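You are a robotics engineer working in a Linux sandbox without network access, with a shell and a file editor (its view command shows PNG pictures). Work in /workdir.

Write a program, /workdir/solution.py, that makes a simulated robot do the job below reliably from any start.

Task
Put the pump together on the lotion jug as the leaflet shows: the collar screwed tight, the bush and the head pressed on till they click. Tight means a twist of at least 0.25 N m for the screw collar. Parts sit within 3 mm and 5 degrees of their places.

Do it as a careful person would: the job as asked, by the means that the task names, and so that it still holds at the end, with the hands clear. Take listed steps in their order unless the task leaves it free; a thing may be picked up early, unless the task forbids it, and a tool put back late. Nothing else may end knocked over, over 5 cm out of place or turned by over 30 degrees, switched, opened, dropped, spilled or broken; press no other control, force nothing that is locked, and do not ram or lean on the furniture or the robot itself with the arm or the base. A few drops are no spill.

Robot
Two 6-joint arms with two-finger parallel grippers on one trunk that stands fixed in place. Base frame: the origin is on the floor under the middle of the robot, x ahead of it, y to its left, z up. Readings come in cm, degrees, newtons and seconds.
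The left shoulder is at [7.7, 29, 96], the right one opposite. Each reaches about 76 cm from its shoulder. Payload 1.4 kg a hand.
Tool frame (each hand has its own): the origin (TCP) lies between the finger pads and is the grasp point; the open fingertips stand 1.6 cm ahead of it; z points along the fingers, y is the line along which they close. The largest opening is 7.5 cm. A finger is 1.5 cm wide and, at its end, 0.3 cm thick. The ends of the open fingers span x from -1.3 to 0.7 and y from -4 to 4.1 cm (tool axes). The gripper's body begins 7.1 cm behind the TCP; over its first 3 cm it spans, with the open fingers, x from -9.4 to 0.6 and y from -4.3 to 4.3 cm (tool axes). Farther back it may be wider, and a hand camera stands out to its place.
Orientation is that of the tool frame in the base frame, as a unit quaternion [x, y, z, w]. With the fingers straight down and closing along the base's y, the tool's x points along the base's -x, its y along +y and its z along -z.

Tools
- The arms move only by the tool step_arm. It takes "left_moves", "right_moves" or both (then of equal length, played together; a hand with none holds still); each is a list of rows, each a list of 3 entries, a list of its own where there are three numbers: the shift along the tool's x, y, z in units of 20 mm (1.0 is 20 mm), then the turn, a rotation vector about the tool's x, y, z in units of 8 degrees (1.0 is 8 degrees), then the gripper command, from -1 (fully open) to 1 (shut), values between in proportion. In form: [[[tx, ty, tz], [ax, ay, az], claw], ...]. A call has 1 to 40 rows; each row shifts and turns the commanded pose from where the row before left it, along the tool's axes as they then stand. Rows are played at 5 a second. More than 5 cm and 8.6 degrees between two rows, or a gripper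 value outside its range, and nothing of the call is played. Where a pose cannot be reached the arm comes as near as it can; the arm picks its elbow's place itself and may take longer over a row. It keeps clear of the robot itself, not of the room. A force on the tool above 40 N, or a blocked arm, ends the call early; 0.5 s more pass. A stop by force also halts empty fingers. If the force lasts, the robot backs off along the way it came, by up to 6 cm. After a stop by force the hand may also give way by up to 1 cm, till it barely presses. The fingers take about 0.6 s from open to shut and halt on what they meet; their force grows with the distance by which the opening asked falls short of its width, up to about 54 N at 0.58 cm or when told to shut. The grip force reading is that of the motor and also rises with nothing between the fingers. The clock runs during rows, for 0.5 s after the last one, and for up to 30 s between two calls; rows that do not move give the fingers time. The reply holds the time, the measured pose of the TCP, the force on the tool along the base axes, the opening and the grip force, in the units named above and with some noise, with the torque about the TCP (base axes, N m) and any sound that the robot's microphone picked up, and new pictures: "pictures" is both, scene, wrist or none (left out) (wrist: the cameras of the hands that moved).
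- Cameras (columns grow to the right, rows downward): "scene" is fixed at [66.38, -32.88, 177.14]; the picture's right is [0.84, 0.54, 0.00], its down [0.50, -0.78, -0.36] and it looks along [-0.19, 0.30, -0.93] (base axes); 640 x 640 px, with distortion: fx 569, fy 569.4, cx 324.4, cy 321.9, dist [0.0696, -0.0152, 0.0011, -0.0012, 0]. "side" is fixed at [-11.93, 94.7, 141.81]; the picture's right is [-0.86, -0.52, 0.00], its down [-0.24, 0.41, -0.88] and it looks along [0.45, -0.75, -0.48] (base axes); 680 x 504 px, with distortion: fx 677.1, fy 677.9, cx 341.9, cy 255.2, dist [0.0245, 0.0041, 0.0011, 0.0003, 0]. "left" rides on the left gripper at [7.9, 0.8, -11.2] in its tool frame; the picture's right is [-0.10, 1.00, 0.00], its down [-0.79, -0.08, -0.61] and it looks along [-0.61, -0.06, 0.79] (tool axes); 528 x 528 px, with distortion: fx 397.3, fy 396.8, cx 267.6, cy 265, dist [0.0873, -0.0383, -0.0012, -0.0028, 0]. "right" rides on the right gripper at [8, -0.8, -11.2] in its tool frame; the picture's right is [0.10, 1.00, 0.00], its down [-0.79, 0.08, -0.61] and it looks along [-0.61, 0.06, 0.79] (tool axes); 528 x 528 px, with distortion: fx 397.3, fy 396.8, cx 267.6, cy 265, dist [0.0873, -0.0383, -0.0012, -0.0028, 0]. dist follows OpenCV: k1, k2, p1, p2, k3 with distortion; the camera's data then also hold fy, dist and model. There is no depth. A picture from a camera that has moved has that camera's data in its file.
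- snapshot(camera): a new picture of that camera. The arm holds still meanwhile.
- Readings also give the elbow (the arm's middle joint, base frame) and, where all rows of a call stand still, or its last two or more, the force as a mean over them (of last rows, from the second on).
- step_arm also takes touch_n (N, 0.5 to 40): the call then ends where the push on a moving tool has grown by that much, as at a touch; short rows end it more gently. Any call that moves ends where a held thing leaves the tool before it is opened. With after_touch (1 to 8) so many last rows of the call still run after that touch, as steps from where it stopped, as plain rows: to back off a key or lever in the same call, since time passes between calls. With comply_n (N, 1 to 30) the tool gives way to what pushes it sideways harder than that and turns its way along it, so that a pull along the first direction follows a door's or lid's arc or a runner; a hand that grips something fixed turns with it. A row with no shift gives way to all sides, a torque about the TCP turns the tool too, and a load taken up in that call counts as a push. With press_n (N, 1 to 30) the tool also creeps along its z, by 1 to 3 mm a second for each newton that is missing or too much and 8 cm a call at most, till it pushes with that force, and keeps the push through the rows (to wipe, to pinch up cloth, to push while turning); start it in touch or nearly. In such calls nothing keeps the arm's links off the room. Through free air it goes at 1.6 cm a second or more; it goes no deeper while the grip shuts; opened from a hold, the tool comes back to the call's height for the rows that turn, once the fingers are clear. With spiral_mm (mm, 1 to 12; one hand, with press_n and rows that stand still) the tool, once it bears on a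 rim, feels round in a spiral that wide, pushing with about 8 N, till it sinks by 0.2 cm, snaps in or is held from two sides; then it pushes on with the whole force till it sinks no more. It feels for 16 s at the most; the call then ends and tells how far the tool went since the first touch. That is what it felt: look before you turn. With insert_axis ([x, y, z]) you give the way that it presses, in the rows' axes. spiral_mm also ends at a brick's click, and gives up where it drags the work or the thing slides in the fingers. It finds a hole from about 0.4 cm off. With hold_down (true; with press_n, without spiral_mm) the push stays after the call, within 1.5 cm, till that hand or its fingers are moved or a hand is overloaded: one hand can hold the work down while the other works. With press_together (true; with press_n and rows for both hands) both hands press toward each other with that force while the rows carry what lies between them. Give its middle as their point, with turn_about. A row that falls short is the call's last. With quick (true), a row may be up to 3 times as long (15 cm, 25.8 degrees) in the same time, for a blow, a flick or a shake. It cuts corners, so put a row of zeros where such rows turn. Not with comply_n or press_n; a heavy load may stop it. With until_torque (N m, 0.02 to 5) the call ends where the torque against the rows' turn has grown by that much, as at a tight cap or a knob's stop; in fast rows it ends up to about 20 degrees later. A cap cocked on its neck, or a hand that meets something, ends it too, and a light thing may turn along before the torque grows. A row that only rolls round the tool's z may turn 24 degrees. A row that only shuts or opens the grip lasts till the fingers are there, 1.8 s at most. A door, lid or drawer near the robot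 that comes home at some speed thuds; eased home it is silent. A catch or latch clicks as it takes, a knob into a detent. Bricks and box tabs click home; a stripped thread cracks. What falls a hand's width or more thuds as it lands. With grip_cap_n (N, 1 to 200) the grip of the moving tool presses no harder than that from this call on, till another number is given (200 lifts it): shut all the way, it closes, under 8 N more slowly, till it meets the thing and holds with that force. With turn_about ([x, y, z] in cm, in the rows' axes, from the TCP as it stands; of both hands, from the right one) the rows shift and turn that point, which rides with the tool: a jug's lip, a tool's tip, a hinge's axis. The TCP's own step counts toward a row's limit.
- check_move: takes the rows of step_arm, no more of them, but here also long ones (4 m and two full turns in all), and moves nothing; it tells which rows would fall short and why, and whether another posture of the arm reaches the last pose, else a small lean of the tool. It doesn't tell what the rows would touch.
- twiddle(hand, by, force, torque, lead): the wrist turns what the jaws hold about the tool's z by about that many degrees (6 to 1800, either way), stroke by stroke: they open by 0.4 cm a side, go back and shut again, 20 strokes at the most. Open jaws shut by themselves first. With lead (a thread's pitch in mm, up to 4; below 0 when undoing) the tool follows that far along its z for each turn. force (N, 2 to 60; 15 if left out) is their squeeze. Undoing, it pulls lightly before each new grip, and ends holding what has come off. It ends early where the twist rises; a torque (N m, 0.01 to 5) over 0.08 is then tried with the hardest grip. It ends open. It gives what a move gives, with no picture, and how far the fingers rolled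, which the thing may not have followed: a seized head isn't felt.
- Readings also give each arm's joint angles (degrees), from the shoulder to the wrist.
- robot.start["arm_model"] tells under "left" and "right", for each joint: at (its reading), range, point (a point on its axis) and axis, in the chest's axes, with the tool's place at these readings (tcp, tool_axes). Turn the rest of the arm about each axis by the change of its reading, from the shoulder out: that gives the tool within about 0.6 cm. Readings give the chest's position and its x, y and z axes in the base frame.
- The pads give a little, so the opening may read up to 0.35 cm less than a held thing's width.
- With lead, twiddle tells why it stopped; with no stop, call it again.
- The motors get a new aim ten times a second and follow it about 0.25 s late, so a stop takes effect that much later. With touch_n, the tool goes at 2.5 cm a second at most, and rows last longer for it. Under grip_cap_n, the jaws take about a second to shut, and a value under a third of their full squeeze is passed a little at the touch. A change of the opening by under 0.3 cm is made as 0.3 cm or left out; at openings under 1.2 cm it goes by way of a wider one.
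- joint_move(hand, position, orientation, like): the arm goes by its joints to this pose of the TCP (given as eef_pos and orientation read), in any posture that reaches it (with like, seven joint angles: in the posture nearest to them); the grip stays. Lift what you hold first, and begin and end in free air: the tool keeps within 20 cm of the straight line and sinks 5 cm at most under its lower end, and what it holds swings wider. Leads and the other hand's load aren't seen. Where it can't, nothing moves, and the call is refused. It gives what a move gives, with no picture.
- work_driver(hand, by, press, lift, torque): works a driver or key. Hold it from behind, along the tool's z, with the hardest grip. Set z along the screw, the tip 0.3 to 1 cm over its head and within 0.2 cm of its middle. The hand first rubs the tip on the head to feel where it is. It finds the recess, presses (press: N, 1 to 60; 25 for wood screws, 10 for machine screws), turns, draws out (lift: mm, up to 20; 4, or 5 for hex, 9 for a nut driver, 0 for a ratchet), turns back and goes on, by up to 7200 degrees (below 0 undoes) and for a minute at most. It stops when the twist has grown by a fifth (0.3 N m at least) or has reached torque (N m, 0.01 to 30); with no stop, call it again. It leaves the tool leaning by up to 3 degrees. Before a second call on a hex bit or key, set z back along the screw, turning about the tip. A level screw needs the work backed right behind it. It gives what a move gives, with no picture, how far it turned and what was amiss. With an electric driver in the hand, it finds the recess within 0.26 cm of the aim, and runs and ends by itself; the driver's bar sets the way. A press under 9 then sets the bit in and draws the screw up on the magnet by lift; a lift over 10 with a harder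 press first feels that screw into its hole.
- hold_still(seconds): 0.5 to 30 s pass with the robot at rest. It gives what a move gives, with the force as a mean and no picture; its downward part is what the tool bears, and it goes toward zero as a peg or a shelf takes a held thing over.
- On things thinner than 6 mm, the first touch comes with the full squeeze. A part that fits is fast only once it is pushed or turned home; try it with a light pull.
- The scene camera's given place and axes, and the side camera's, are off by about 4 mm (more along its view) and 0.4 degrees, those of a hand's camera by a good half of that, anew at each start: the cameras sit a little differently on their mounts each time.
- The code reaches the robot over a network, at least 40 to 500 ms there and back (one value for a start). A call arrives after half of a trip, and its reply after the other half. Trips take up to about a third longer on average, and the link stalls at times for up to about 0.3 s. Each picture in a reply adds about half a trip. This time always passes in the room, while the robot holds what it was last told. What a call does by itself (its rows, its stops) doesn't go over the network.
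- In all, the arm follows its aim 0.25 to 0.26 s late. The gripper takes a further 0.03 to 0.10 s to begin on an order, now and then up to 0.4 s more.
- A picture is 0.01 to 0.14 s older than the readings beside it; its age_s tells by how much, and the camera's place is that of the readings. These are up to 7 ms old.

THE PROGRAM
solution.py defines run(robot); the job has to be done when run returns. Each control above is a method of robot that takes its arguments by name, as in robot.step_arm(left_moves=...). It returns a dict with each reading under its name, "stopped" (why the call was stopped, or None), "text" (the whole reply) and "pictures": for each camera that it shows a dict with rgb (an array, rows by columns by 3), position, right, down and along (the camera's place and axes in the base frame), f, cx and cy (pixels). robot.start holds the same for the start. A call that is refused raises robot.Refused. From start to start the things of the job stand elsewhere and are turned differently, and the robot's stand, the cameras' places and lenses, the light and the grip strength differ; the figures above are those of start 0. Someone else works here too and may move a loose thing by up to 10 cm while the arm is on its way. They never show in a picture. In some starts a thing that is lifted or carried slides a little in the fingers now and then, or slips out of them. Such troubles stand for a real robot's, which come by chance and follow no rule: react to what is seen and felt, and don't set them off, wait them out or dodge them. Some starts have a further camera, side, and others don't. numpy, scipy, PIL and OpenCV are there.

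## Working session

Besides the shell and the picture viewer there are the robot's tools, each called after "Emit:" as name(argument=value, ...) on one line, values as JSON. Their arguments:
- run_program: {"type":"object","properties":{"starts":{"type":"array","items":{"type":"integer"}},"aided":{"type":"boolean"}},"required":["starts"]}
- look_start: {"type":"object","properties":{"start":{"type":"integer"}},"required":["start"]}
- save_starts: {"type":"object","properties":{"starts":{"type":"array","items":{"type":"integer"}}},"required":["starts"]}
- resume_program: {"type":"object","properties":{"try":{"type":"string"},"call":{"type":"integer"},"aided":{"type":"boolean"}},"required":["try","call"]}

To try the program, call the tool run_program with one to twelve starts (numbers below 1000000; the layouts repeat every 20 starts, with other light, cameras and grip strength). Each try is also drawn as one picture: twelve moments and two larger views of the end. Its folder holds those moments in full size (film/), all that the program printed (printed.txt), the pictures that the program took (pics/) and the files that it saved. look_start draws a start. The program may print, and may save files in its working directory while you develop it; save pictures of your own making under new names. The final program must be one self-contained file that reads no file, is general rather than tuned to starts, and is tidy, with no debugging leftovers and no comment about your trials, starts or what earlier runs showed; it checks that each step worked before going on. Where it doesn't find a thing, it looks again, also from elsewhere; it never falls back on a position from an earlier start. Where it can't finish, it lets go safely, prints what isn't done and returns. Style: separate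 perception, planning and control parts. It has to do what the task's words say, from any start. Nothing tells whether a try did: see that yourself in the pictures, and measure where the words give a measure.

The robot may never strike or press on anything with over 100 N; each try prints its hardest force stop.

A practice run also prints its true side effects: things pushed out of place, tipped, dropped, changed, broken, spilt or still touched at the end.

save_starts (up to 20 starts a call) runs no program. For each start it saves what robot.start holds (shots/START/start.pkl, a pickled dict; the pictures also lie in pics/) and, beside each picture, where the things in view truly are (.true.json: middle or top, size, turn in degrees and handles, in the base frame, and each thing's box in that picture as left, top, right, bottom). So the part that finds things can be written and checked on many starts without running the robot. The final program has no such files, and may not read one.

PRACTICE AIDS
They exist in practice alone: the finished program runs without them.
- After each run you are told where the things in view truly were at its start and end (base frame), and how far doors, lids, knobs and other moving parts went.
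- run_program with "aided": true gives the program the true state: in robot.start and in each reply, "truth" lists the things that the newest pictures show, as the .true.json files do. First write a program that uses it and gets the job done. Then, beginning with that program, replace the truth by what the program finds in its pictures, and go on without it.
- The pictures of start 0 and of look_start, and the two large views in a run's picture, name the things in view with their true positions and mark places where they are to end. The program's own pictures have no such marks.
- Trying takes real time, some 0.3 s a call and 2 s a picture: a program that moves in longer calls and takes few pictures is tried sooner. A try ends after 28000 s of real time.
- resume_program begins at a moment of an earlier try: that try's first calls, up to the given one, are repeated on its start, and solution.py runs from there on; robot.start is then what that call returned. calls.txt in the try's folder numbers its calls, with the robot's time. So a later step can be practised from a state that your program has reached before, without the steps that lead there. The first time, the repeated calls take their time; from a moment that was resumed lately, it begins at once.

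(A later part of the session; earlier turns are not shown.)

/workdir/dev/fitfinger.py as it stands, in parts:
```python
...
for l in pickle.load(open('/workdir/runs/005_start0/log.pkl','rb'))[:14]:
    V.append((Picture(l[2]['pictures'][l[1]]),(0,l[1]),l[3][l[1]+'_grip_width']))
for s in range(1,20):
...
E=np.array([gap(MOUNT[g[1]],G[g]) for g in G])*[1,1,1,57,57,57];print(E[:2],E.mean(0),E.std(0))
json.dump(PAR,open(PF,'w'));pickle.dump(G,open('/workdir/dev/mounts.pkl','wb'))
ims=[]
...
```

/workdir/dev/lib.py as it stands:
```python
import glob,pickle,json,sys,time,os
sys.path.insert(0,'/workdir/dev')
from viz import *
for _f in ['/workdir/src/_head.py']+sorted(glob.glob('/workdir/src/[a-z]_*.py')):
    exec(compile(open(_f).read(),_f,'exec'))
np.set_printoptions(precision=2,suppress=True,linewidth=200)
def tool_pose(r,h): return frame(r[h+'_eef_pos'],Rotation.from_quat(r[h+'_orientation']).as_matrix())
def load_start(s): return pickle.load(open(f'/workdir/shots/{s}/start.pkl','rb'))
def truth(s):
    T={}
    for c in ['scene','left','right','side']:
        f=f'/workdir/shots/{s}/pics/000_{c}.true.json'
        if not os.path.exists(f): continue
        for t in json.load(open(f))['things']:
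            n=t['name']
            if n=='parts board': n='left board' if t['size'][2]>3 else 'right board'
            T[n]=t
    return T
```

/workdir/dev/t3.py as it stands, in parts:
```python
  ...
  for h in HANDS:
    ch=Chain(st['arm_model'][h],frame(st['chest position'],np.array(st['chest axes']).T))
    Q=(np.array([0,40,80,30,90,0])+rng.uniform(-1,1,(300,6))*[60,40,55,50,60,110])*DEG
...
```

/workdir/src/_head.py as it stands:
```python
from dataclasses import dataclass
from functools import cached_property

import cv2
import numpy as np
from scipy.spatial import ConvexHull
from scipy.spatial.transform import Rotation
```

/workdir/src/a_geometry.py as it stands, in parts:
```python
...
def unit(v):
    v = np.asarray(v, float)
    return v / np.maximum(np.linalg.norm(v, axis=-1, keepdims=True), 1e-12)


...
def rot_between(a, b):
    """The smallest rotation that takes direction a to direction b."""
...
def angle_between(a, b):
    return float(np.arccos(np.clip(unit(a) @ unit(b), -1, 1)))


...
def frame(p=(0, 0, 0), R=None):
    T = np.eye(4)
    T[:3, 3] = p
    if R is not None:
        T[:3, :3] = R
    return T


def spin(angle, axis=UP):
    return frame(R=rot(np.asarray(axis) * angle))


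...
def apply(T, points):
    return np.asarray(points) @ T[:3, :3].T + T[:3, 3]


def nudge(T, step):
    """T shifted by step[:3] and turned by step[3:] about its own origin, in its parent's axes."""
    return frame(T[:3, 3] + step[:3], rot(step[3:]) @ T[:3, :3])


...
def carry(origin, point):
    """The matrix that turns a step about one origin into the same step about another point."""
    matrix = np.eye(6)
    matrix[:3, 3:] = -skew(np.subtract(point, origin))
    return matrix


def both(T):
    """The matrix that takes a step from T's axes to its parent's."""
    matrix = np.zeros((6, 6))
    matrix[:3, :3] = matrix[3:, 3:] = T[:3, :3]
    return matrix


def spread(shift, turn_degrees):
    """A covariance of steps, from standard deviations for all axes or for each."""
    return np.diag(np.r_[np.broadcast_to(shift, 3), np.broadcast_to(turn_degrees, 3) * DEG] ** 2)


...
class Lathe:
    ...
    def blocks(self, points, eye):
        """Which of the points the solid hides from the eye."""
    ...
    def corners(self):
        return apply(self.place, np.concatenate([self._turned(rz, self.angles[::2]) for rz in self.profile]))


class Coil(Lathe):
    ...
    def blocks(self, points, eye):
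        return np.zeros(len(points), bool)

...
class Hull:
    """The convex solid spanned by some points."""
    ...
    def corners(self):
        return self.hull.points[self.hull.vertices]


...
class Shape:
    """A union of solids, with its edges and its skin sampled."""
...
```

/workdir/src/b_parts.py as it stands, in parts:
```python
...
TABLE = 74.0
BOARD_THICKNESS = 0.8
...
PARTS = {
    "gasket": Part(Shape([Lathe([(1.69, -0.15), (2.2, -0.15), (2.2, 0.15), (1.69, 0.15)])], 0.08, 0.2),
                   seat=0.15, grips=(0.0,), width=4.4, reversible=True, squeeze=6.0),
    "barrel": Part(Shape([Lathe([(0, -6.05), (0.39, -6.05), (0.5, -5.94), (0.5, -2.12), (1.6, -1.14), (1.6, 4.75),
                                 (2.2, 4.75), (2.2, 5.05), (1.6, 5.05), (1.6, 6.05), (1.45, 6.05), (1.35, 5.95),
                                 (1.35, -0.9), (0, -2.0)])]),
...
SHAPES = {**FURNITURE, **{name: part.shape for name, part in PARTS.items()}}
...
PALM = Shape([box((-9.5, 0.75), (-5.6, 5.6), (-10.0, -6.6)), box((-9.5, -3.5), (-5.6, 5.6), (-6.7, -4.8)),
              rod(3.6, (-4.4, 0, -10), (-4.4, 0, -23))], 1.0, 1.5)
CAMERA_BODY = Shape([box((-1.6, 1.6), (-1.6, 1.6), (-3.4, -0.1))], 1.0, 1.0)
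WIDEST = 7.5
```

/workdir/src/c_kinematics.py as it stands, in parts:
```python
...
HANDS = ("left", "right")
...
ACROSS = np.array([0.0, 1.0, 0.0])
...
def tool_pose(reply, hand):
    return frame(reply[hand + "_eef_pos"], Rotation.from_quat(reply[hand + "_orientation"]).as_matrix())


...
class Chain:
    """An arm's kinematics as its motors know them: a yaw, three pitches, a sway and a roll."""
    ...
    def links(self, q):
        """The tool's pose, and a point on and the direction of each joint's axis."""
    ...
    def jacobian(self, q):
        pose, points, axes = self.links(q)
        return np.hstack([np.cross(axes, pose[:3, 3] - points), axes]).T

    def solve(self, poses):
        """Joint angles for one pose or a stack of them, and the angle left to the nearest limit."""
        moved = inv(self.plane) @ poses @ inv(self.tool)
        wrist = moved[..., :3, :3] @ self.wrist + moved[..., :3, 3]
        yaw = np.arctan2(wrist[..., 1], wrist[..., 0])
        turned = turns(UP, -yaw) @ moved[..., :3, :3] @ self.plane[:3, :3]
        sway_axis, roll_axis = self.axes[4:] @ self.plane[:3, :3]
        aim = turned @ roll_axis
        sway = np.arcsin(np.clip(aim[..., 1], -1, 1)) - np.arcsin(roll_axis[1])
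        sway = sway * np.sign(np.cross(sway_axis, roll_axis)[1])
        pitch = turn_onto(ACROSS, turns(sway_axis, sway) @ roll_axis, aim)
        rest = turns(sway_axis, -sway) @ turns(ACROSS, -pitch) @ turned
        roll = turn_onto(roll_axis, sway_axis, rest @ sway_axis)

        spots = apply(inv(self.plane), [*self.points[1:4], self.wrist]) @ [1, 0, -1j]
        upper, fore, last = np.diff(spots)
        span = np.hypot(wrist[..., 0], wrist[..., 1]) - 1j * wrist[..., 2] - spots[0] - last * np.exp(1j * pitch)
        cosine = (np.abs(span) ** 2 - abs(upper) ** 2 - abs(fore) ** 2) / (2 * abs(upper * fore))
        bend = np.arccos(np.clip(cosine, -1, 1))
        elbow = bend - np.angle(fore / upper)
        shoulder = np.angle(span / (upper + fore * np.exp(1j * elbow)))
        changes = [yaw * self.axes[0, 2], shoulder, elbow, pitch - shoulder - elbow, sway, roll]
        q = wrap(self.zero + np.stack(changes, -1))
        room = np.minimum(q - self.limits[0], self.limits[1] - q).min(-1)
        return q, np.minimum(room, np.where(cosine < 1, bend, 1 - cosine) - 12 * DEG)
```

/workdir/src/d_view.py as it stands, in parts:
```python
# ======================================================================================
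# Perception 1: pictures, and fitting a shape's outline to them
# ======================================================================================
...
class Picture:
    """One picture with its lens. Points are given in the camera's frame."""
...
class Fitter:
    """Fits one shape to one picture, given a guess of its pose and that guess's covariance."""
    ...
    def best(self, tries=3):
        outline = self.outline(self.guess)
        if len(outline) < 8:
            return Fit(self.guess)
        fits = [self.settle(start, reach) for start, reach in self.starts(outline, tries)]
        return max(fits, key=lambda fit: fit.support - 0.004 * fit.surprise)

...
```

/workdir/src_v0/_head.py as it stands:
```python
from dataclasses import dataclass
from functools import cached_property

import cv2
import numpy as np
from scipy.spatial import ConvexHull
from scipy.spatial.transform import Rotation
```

```bash
cd /workdir; cat > src/e_belief.py <<'E'
# ======================================================================================
# Perception 2: one Kalman filter over the arms' errors, the cameras and all things
# ======================================================================================

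class ArmErrors:
    """How a tool's true pose differs from its reading.

    The values are: the base's shift (3) and turn (3), the joints' offsets (6), the sag of elbow and
    wrist and the sway's gain (3), the links' lengths (3), and the joints' present play (6).
    """

    PLAY = np.array([0.13, 0.06, 0.03, 0.06, 0.04, 0.04]) * DEG
    SIGMA = np.r_[0.7, 0.5, 0.3, np.array([0.4, 0.5, 0.6, 0.05, 0.5, 0.2, 2.3, 2.3, 2.3, 0.2, 0.35, 0.15]) * DEG,
                  0.09, 0.09, 0.09, PLAY]
    USUAL = np.r_[0, 0, 0, np.array([0, -0.9, 0, 0, 0.7, 0, 0, 0, 0, 0.1, 0.75, -0.27]) * DEG, np.zeros(9)]

    def __init__(self, chain, reading):
        self.chain, self.values = chain, self.USUAL.copy()
        self.read(reading)

    def read(self, reading):
        self.reading, self.q = reading, self.chain.solve(reading)[0]
        tool, points, axes = self.chain.links(self.q)
        palm = apply(tool, [-3, 0, -9])
        loads = [0.8 * (points[3] - points[2]) / 2 + 0.5 * (points[4] - points[2]) + 0.6 * (palm - points[2]),
                 0.5 * (points[4] - points[3]) + 0.6 * (palm - points[3])]
        self.loading = np.zeros((6, 3))
        self.loading[[2, 3, 4], [0, 1, 2]] = [*(np.cross(loads, -UP) @ axes[2] / 20), self.q[4] - np.pi / 2]
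        self.lengths = unit(np.diff(points[1:5], axis=0)).T

    def base(self):
        return nudge(frame(self.chain.base), self.values[:6]) @ frame(-self.chain.base)

    def offsets(self):
        return self.values[6:12] + self.loading @ self.values[12:15] + self.values[18:]

    def locate(self):
        """The true pose, and how it moves with the values."""
        q = self.q + self.offsets()
        pose = self.base() @ self.chain.pose(q) @ inv(self.chain.pose(self.q)) @ self.reading
        pose[:3, 3] += self.lengths @ self.values[15:18]
        J = self.chain.jacobian(q)
        stretch = np.vstack([self.lengths, np.zeros((3, 3))])
        return pose, np.hstack([carry(self.chain.base, pose[:3, 3]), J, J @ self.loading, stretch, J])

    def pose_at(self, q):
        return self.base() @ self.chain.pose(q + self.offsets())

    def solve(self, poses):
        """Joint readings at which the tool truly has these poses, and the angle left to a limit."""
        return self.chain.solve(inv(self.base()) @ poses, self.offsets())


class Belief:
    """Poses, each relative to a parent (None is the base), with one covariance over all their steps."""

    def __init__(self):
        self.arms, self.poses, self.parents, self.slots = {}, {}, {}, {}
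        self.covariance = np.zeros((0, 0))

    def _reset(self, name, block):
        if name not in self.slots:
            self.slots[name] = slice(len(self.covariance), len(self.covariance) + len(block))
            self.covariance = np.pad(self.covariance, (0, len(block)))
        slot = self.slots[name]
        self.covariance[slot] = self.covariance[:, slot] = 0
        self.covariance[slot, slot] = block

    def add_arm(self, hand, arm):
        self.arms[hand] = arm
        self._reset(hand, np.diag(arm.SIGMA ** 2))

    def put(self, name, pose, covariance, parent=None):
        """Starts afresh with a pose; the covariance is in the thing's own axes."""
        self.poses[name], self.parents[name] = pose, parent
        self._reset(name, both(pose) @ covariance @ both(pose).T)

    def forget(self, name):
        self.poses.pop(name, None)
        self.parents.pop(name, None)

    def loosen(self, name, covariance):
        """Allows for the thing having moved; the covariance is in its own axes."""
        axes, slot = both(self.poses[name]), self.slots[name]
        self.covariance[slot, slot] += axes @ covariance @ axes.T

    def arm_moved(self, hand, travel):
        """A joint that has travelled rests anywhere in its play."""
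        arm, slot = self.arms[hand], self.slots[hand]
        kept, play = np.exp(-travel / (3 * arm.PLAY)), np.arange(slot.stop - 6, slot.stop)
        arm.values[-6:] *= kept
        self.covariance[play] *= kept[:, None]
        self.covariance[:, play] *= kept
        self.covariance[play, play] += (1 - kept ** 2) * arm.PLAY ** 2

    def locate(self, name):
        """The pose in the base frame, and how it moves with the whole state."""
        J = np.zeros((6, len(self.covariance)))
        if name is None:
            return np.eye(4), J
        if name in self.arms:
            pose, J[:, self.slots[name]] = self.arms[name].locate()
            return pose, J
        parent, J = self.locate(self.parents[name])
        pose = parent @ self.poses[name]
        J = carry(parent[:3, 3], pose[:3, 3]) @ J
        J[:, self.slots[name]] += both(parent)
        return pose, J

    def pose(self, name):
        return self.locate(name)[0]

    def between(self, viewer, name):
        """The pose in the viewer's frame, and how it moves with the whole state."""
        (A, JA), (B, JB) = self.locate(viewer), self.locate(name)
        return inv(A) @ B, both(A).T @ (JB - carry(A[:3, 3], B[:3, 3]) @ JA)

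    def doubt(self, viewer, name):
        J = self.between(viewer, name)[1]
        return J @ self.covariance @ J.T

    def attach(self, name, parent):
        """From now on the thing moves with this parent."""
        pose, J = self.between(parent, name)
        change = np.eye(len(self.covariance))
        change[self.slots[name]] = J
        self.covariance = change @ self.covariance @ change.T
        self.poses[name], self.parents[name] = pose, parent

    def correct(self, J, misses, noise):
        reach = self.covariance @ J.T
        gain = np.linalg.solve(J @ reach + noise, reach.T).T
        step = gain @ misses
        self.covariance -= gain @ reach.T
        self.covariance = (self.covariance + self.covariance.T) / 2
        for hand, arm in self.arms.items():
            arm.values += step[self.slots[hand]]
        for name, pose in self.poses.items():
            self.poses[name] = nudge(pose, step[self.slots[name]])

    def constrain(self, viewer, name, rule, sigma):
        """Takes in that rule(pose in the viewer's frame) is zero, within sigma."""
        pose, J = self.between(viewer, name)
        value = np.atleast_1d(rule(pose))
        slopes = np.array([(np.atleast_1d(rule(nudge(pose, step))) - value) / 1e-4 for step in np.eye(6) * 1e-4])
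        self.correct(slopes.T @ J, -value, np.diag(np.broadcast_to(sigma, value.shape) ** 2))

    def absorb(self, camera, name, fit, nuisance):
        """Takes in a fit; the nuisance is the covariance of the errors that it cannot know of."""
        pose, J = self.between(camera, name)
        sizes, axes = np.linalg.eigh(fit.information * 0.3)
        sizes, axes = sizes[sizes > 1], axes[:, sizes > 1]
        H = (axes * np.sqrt(sizes)).T
        misses = H @ gap(pose, fit.pose) + axes.T @ fit.pull * 0.3 / np.sqrt(sizes)
        self.correct(H @ J, misses, np.eye(len(H)) + H @ nuisance @ H.T)
E
python3 - <<'E'
s=open('/workdir/src/c_kinematics.py').read()
s=s.replace("def solve(self, poses):","def solve(self, poses, offsets=0.0):").replace("np.stack(changes, -1))","np.stack(changes, -1) - offsets)")
open('/workdir/src/c_kinematics.py','w').write(s)
s=open('/workdir/src/b_parts.py').read()
s=s.replace("WIDEST = 7.5","LIMB = Shape([rod(4.2, (0, 0, -2), (0, 0, 28))], 2.0, 3.0)\nWIDEST = 7.5")
open('/workdir/src/b_parts.py','w').write(s)
E
cat > src/f_scene.py <<'E'
# ======================================================================================
# Perception 3: the scene, kept up to date from readings and pictures
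# ======================================================================================

def lens(hand):
    return hand + " camera"


def tilt(pose):
    return angle_between(pose[:3, 2], UP)


def doubts(name, shift, turn_degrees):
    """A covariance in a thing's own axes, without the turns that do not show."""
    form = PARTS[name].form if name in PARTS else "keyed"
    shown = [form != "ball"] * 2 + [form == "keyed" or name == "spring"]
    return spread(shift, np.broadcast_to(turn_degrees, 3) * shown)


class Scene:
    """Where everything is, as far as it has been seen."""

    def __init__(self, start):
        self.belief, self.openings, self.mounts = Belief(), {}, {}
        chest = frame(start["chest position"], Rotation.from_matrix(np.array(start["chest axes"]).T).as_matrix())
        for hand in HANDS:
            reading = tool_pose(start, hand)
            self.belief.add_arm(hand, ArmErrors(Chain(start["arm_model"][hand], chest), reading))
            self.mounts[hand] = inv(reading) @ Picture(start["pictures"][hand]).told_pose
            self.belief.put(lens(hand), self.mounts[hand], spread(0.22, 0.25), hand)
            self.openings[hand] = start[hand + "_grip_width"]
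        self.belief.put("scene camera", Picture(start["pictures"]["scene"]).told_pose, spread((0.5, 0.5, 0.9), 0.5))
        self.arms = self.belief.arms

    def note(self, reply):
        for hand in HANDS:
            before = self.arms[hand].q
            self.arms[hand].read(tool_pose(reply, hand))
            self.belief.arm_moved(hand, np.maximum(np.abs(self.arms[hand].q - before) - 0.08 * DEG, 0))
            self.openings[hand] = reply[hand + "_grip_width"]

    def pose(self, name):
        return self.belief.pose(name)

    def knows(self, name):
        return name in self.belief.poses

    def things(self, without=()):
        return [name for name in SHAPES if self.knows(name) and name not in without]

    def held_by(self, hand):
        return next((name for name in PARTS if self.belief.parents.get(name) == hand), None)

    def hand_solids(self, hand):
        tool = self.pose(hand)
        fingers = [(shape, tool @ frame([0, side * self.openings[hand] / 2, 0])) for shape, side in zip(FINGERS, SIDES)]
        return fingers + [(PALM, tool), (CAMERA_BODY, tool @ self.mounts[hand])]

    def arm_solids(self, hand):
        joints = self.arms[hand].chain.links(self.arms[hand].q)[1]
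        limbs = [(LIMB, frame(a, rot_between(UP, b - a))) for a, b in zip(joints[1:3], joints[2:4])]
        return self.hand_solids(hand) + limbs

    def solids(self, without=()):
        return [(SHAPES[name], self.pose(name)) for name in self.things(without)]

    def support(self, points):
        """The height of the table or board under each point."""
        heights = np.full(np.shape(points)[:-1], TABLE)
        for name in self.things():
            if name.endswith("board"):
                local = apply(inv(self.pose(name)), points)
                heights[np.abs(local[..., :2]).max(-1) < 12.75] = TABLE + BOARD_THICKNESS
        return heights


class View:
    """A picture together with the scene that it shows."""

    def __init__(self, scene, source, data):
        self.scene, self.belief, self.source, self.camera = scene, scene.belief, source, lens(source)
        self.picture = Picture(data)
        if source in HANDS:
            scene.arms[source].read(self.picture.told_pose @ inv(scene.mounts[source]))

    @property
    def pose(self):
        return self.belief.pose(self.camera)

    def hider(self, without=()):
        """A test for which points (in the camera's frame) lie behind something else."""
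        solids = self.scene.solids(without)
        for hand in HANDS:
            solids += self.scene.hand_solids(hand)[:2] if hand == self.source else self.scene.arm_solids(hand)
        camera = self.pose
        solids = [(shape, inv(pose) @ camera) for shape, pose in solids]

        def hidden(points):
            behind = (points[:, 1] > 0.27 * points[:, 2]) & (self.source in HANDS)
            for shape, back in solids:
                if not behind.all():
                    behind[~behind] = shape.blocks(apply(back, points[~behind]), back[:3, 3])
            return behind
        return hidden

    def relief(self, name):
        return self.picture.wires if name == "spring" else self.picture.edges

    def fit(self, name, guess=None, covariance=None):
        if guess is None:
            guess, covariance = self.belief.between(self.camera, name)[0], self.belief.doubt(self.camera, name)
        return Fitter(self.picture, self.relief(name), SHAPES[name], guess, covariance, self.hider([name])).best()

    def take_in(self, name, fit):
        distance, pixel = np.linalg.norm(fit.pose[:3, 3]), fit.pose[2, 3] / self.picture.focal[0]
        size = min(SHAPES[name].radius, 0.25 * distance)
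        nuisance = spread(0.005 + 0.08 * abs(pixel), 0.2 * abs(pixel) / size / DEG)
        nuisance[:3, :3] += np.outer(fit.pose[:3, 3], fit.pose[:3, 3]) * (0.2 * pixel / size) ** 2
        self.belief.absorb(self.camera, name, fit, nuisance)

    def measure(self, name):
        """Refines a known thing's pose. Gives True if it is there, False if not, None if one cannot tell."""
        fit = self.fit(name)
        if fit.count < 14 or fit.share_seen < 0.2:
            return None
        if fit.support < 0.45 or fit.surprise > 30:
            return False if fit.share_seen > 0.5 else None
        self.take_in(name, fit)
        return True

    def study(self, names):
        return {name: self.measure(name) for name in names if self.scene.knows(name)}

    def calibrate(self):
        """Finds from the empty fingers how the hand's camera sits on its mount."""
        half = self.scene.openings[self.source] / 2
        fingers = Shape([Hull(solid.corners() + [0, side * half, 0])
                         for shape, side in zip(FINGERS, SIDES) for solid in shape.solids], 0.1, 3.0)
        fingers.creased[:] = False
        guess, covariance = self.belief.between(self.camera, self.source)[0], self.belief.doubt(self.camera, self.source)
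        fit = Fitter(self.picture, self.picture.edges, fingers, guess, covariance,
                     lambda points: points[:, 1] > 0.25 * points[:, 2]).best()
        if fit.support > 0.4:
            self.belief.absorb(self.camera, self.source, fit, spread(0.015, 0.08))
        return fit.support > 0.4
E
sed -i 's/^def tool_pose(r,h).*$//' dev/lib.py
cat > dev/truthy.py <<'E'
NAME={'neck gasket':'gasket','pump barrel':'barrel','steel ball':'steel ball','pump spring':'spring','pump piston':'piston','guide bush':'bush','screw collar':'collar','blue ball':'blue ball','lock clip':'clip','pump head':'head','lotion jug':'jug','jug holder':'holder','left board':'left board','right board':'right board'}
def short(t):
    if t['name']=='parts board': return 'left board' if t['size'][2]>3 else 'right board'
    return NAME.get(t['name'])
def true_pose(n,t):
    c=np.array(t['centre'],float);y=t['yaw']*DEG
    if 'board' in n: return frame([c[0],c[1],74.8])@spin(y+np.pi/2)
    if n=='holder': return frame([c[0],c[1],74])
    if n=='jug': return frame([c[0],c[1],86.6])@spin(y+np.pi/2)
    if n in('barrel','piston','spring','bush','collar') and t['tilt']>45: return frame(c)@spin(y-np.pi/2)@spin(t['tilt']*DEG,ACROSS)
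    if n=='head': return frame(c)@spin(y-np.pi/2)@frame([-1.85,0,0])
    if n=='clip': return frame(c)@spin(y-np.pi/2)@frame([.72,0,0])
    return frame(c)
def true_point(n,T):
    return apply(T,{'head':[1.85,0,0],'clip':[-.72,0,0],'jug':[0,0,-5.75],'holder':[0,0,1.5],'left board':[0,0,1.3],'right board':[0,0,.2]}.get(n,[0,0,0]))
def truth2(s): return {NAME[n]:t for n,t in truth(s).items() if n in NAME}
E
cat > dev/t5.py <<'E'
import sys;sys.path.insert(0,'/workdir/dev')
from lib import *
exec(open('/workdir/dev/truthy.py').read())
rng=np.random.default_rng(0);SUP={}
for s in map(int,sys.argv[1:]):
    st=load_start(s);T=truth2(s);sc=Scene(st);B=sc.belief;t0=time.time()
    for h in HANDS: print(h,View(sc,h,st['pictures'][h]).calibrate(),gap(pickle.load(open('/workdir/dev/mounts.pkl','rb'))[s,h],B.poses[lens(h)])*[1,1,1,57,57,57])
    for n,t in T.items():
        if 0<t['tilt']<45 or (n=='head' and t['tilt']): continue
        C=doubts(n,(.6,.6,.01),(.01,.01,0.1 if n=='holder' else 2 if n!='spring' else 100)) if not t['tilt'] else doubts(n,.4,5)
        B.put(n,true_pose(n,t)@frame(rng.normal(size=3)*[.3,.3,0]),C)
    L=pickle.load(open(f'/workdir/runs/006_start{s}/log.pkl','rb'))
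    for l in L:
        sc.note(l[3]);v=View(sc,l[1],l[2]['pictures'][l[1]]);out=[]
        for n in sc.things():
            f=v.fit(n)
            if f.count<14 or f.share_seen<.2: continue
            SUP.setdefault(n,[]).append((f.support,f.surprise))
            if f.support>.45 and f.surprise<30: v.take_in(n,f)
            else: out.append('%s %.2f/%.0f/%d/%.1f'%(n,f.support,f.surprise,f.count,f.share_seen))
        if out and 0: print(l[0],out)
    print(s,'time/pic',(time.time()-t0)/len(L),{n:(true_point(n,sc.pose(n))-T[n]['centre']).round(2).tolist() for n in sc.things()})
for n,x in SUP.items(): x=np.array(x);print(n,len(x),np.percentile(x[:,0],[2,10,50,90]),np.percentile(x[:,1],[50,90,98]))
E
OMP_NUM_THREADS=1 python3 dev/t5.py 2 5 8 16
```

```text
left True [ 0.01 -0.01 -0.02 -0.    0.   -0.05]
right True [ 0.01 -0.01 -0.01 -0.01 -0.01 -0.05]
2 time/pic 0.12086049039313133 {'holder': [0.02, -0.09, 0.0], 'left board': [0.04, -0.07, -0.01], 'right board': [-0.03, 0.17, -0.03], 'jug': [-0.01, -0.1, -0.06], 'gasket': [0.04, -0.03, 0.02], 'barrel': [0.05, -0.12, 0.04], 'steel ball': [-0.15, -0.04, 0.0], 'spring': [-0.0, -0.04, -0.0], 'piston': [0.07, -0.09, -0.0], 'bush': [-0.01, -0.06, -0.01], 'collar': [-0.04, -0.05, 0.02], 'blue ball': [0.04, 0.02, -0.0], 'clip': [0.01, 0.06, -0.01], 'head': [-0.03, 0.02, 0.02]}
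left True [-0.01 -0.01  0.02 -0.01 -0.02 -0.04]
right True [-0.02 -0.01  0.01 -0.01  0.04 -0.05]
5 time/pic 0.11367009548430747 {'holder': [-0.08, 0.02, 0.01], 'left board': [-0.03, -0.03, 0.0], 'right board': [-0.19, 0.26, -0.02], 'jug': [-0.11, -0.0, -0.06], 'gasket': [-0.03, 0.08, 0.02], 'barrel': [-0.05, 0.03, 0.05], 'steel ball': [-0.37, -0.13, -0.0], 'spring': [0.3, 0.21, -0.12], 'piston': [-0.1, 0.0, -0.01], 'bush': [0.56, 0.12, 0.08], 'blue ball': [-0.16, 0.18, -0.0], 'clip': [-0.15, 0.08, -0.01], 'head': [-0.16, 0.15, 0.01]}
left True [-0.01  0.02 -0.01  0.05  0.05  0.04]
right True [-0.01 -0.01 -0.   -0.01  0.02 -0.03]
8 time/pic 0.10423192977905274 {'holder': [-0.13, -0.19, 0.02], 'left board': [-0.07, -0.1, -0.01], 'right board': [-0.12, 0.03, -0.03], 'jug': [-0.17, -0.21, -0.06], 'gasket': [-0.1, -0.16, 0.01], 'barrel': [-0.0, -0.21, 0.05], 'steel ball': [-0.26, 0.51, -0.0], 'spring': [-0.15, -0.13, 0.01], 'piston': [-0.15, -0.07, -0.01], 'bush': [-0.15, 0.08, -0.0], 'blue ball': [-0.12, 0.15, 0.0], 'clip': [-0.23, -0.02, 0.01]}
left True [-0.01  0.   -0.01  0.01  0.05  0.  ]
right True [-0.01  0.01 -0.01  0.02  0.03  0.04]
16 time/pic 0.11414578620423661 {'holder': [-0.04, -0.06, 0.0], 'left board': [-0.04, -0.07, -0.01], 'right board': [-0.06, -0.11, -0.02], 'jug': [-0.06, -0.07, -0.06], 'gasket': [-0.14, -0.07, 0.02], 'barrel': [-0.07, -0.05, 0.02], 'steel ball': [-0.3, 0.45, -0.0], 'spring': [-0.05, -0.01, 0.0], 'piston': [-0.12, -0.02, -0.07], 'bush': [-0.06, -0.09, -0.0], 'blue ball': [-0.1, -0.11, 0.0], 'clip': [-0.1, -0.11, -0.0], 'head': [-0.07, -0.08, 0.02]}
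holder 101 [0.53 0.59 0.82 0.96] [ 1.96  7.35 15.46]
left board 108 [0.5  0.64 0.78 0.89] [ 2.79  9.8  17.74]
right board 108 [0.4  0.54 0.73 0.94] [ 4.42 14.88 25.88]
jug 83 [0.25 0.55 0.74 0.84] [ 3.48 15.86 25.68]
gasket 50 [0.63 0.72 0.83 0.95] [ 2.03  9.8  36.78]
barrel 79 [0.31 0.48 0.72 0.84] [ 1.1   6.88 12.04]
steel ball 42 [0.02 0.06 0.29 0.54] [0.17 1.45 2.29]
spring 65 [0.18 0.3  0.49 0.7 ] [ 1.4   7.   10.84]
piston 55 [0.33 0.45 0.67 0.82] [1.69 4.07 5.3 ]
bush 56 [0.13 0.31 0.7  0.84] [ 1.5  10.59 17.27]
collar 14 [0.12 0.38 0.72 0.75] [ 2.11 20.32 26.02]
clip 66 [0.25 0.4  0.79 0.87] [ 2.57 19.51 32.47]
head 55 [0.17 0.68 0.81 0.86] [ 2.75 22.39 30.17]
blue ball 34 [0.14 0.34 0.71 0.9 ] [ 0.62  4.03 12.03]
```

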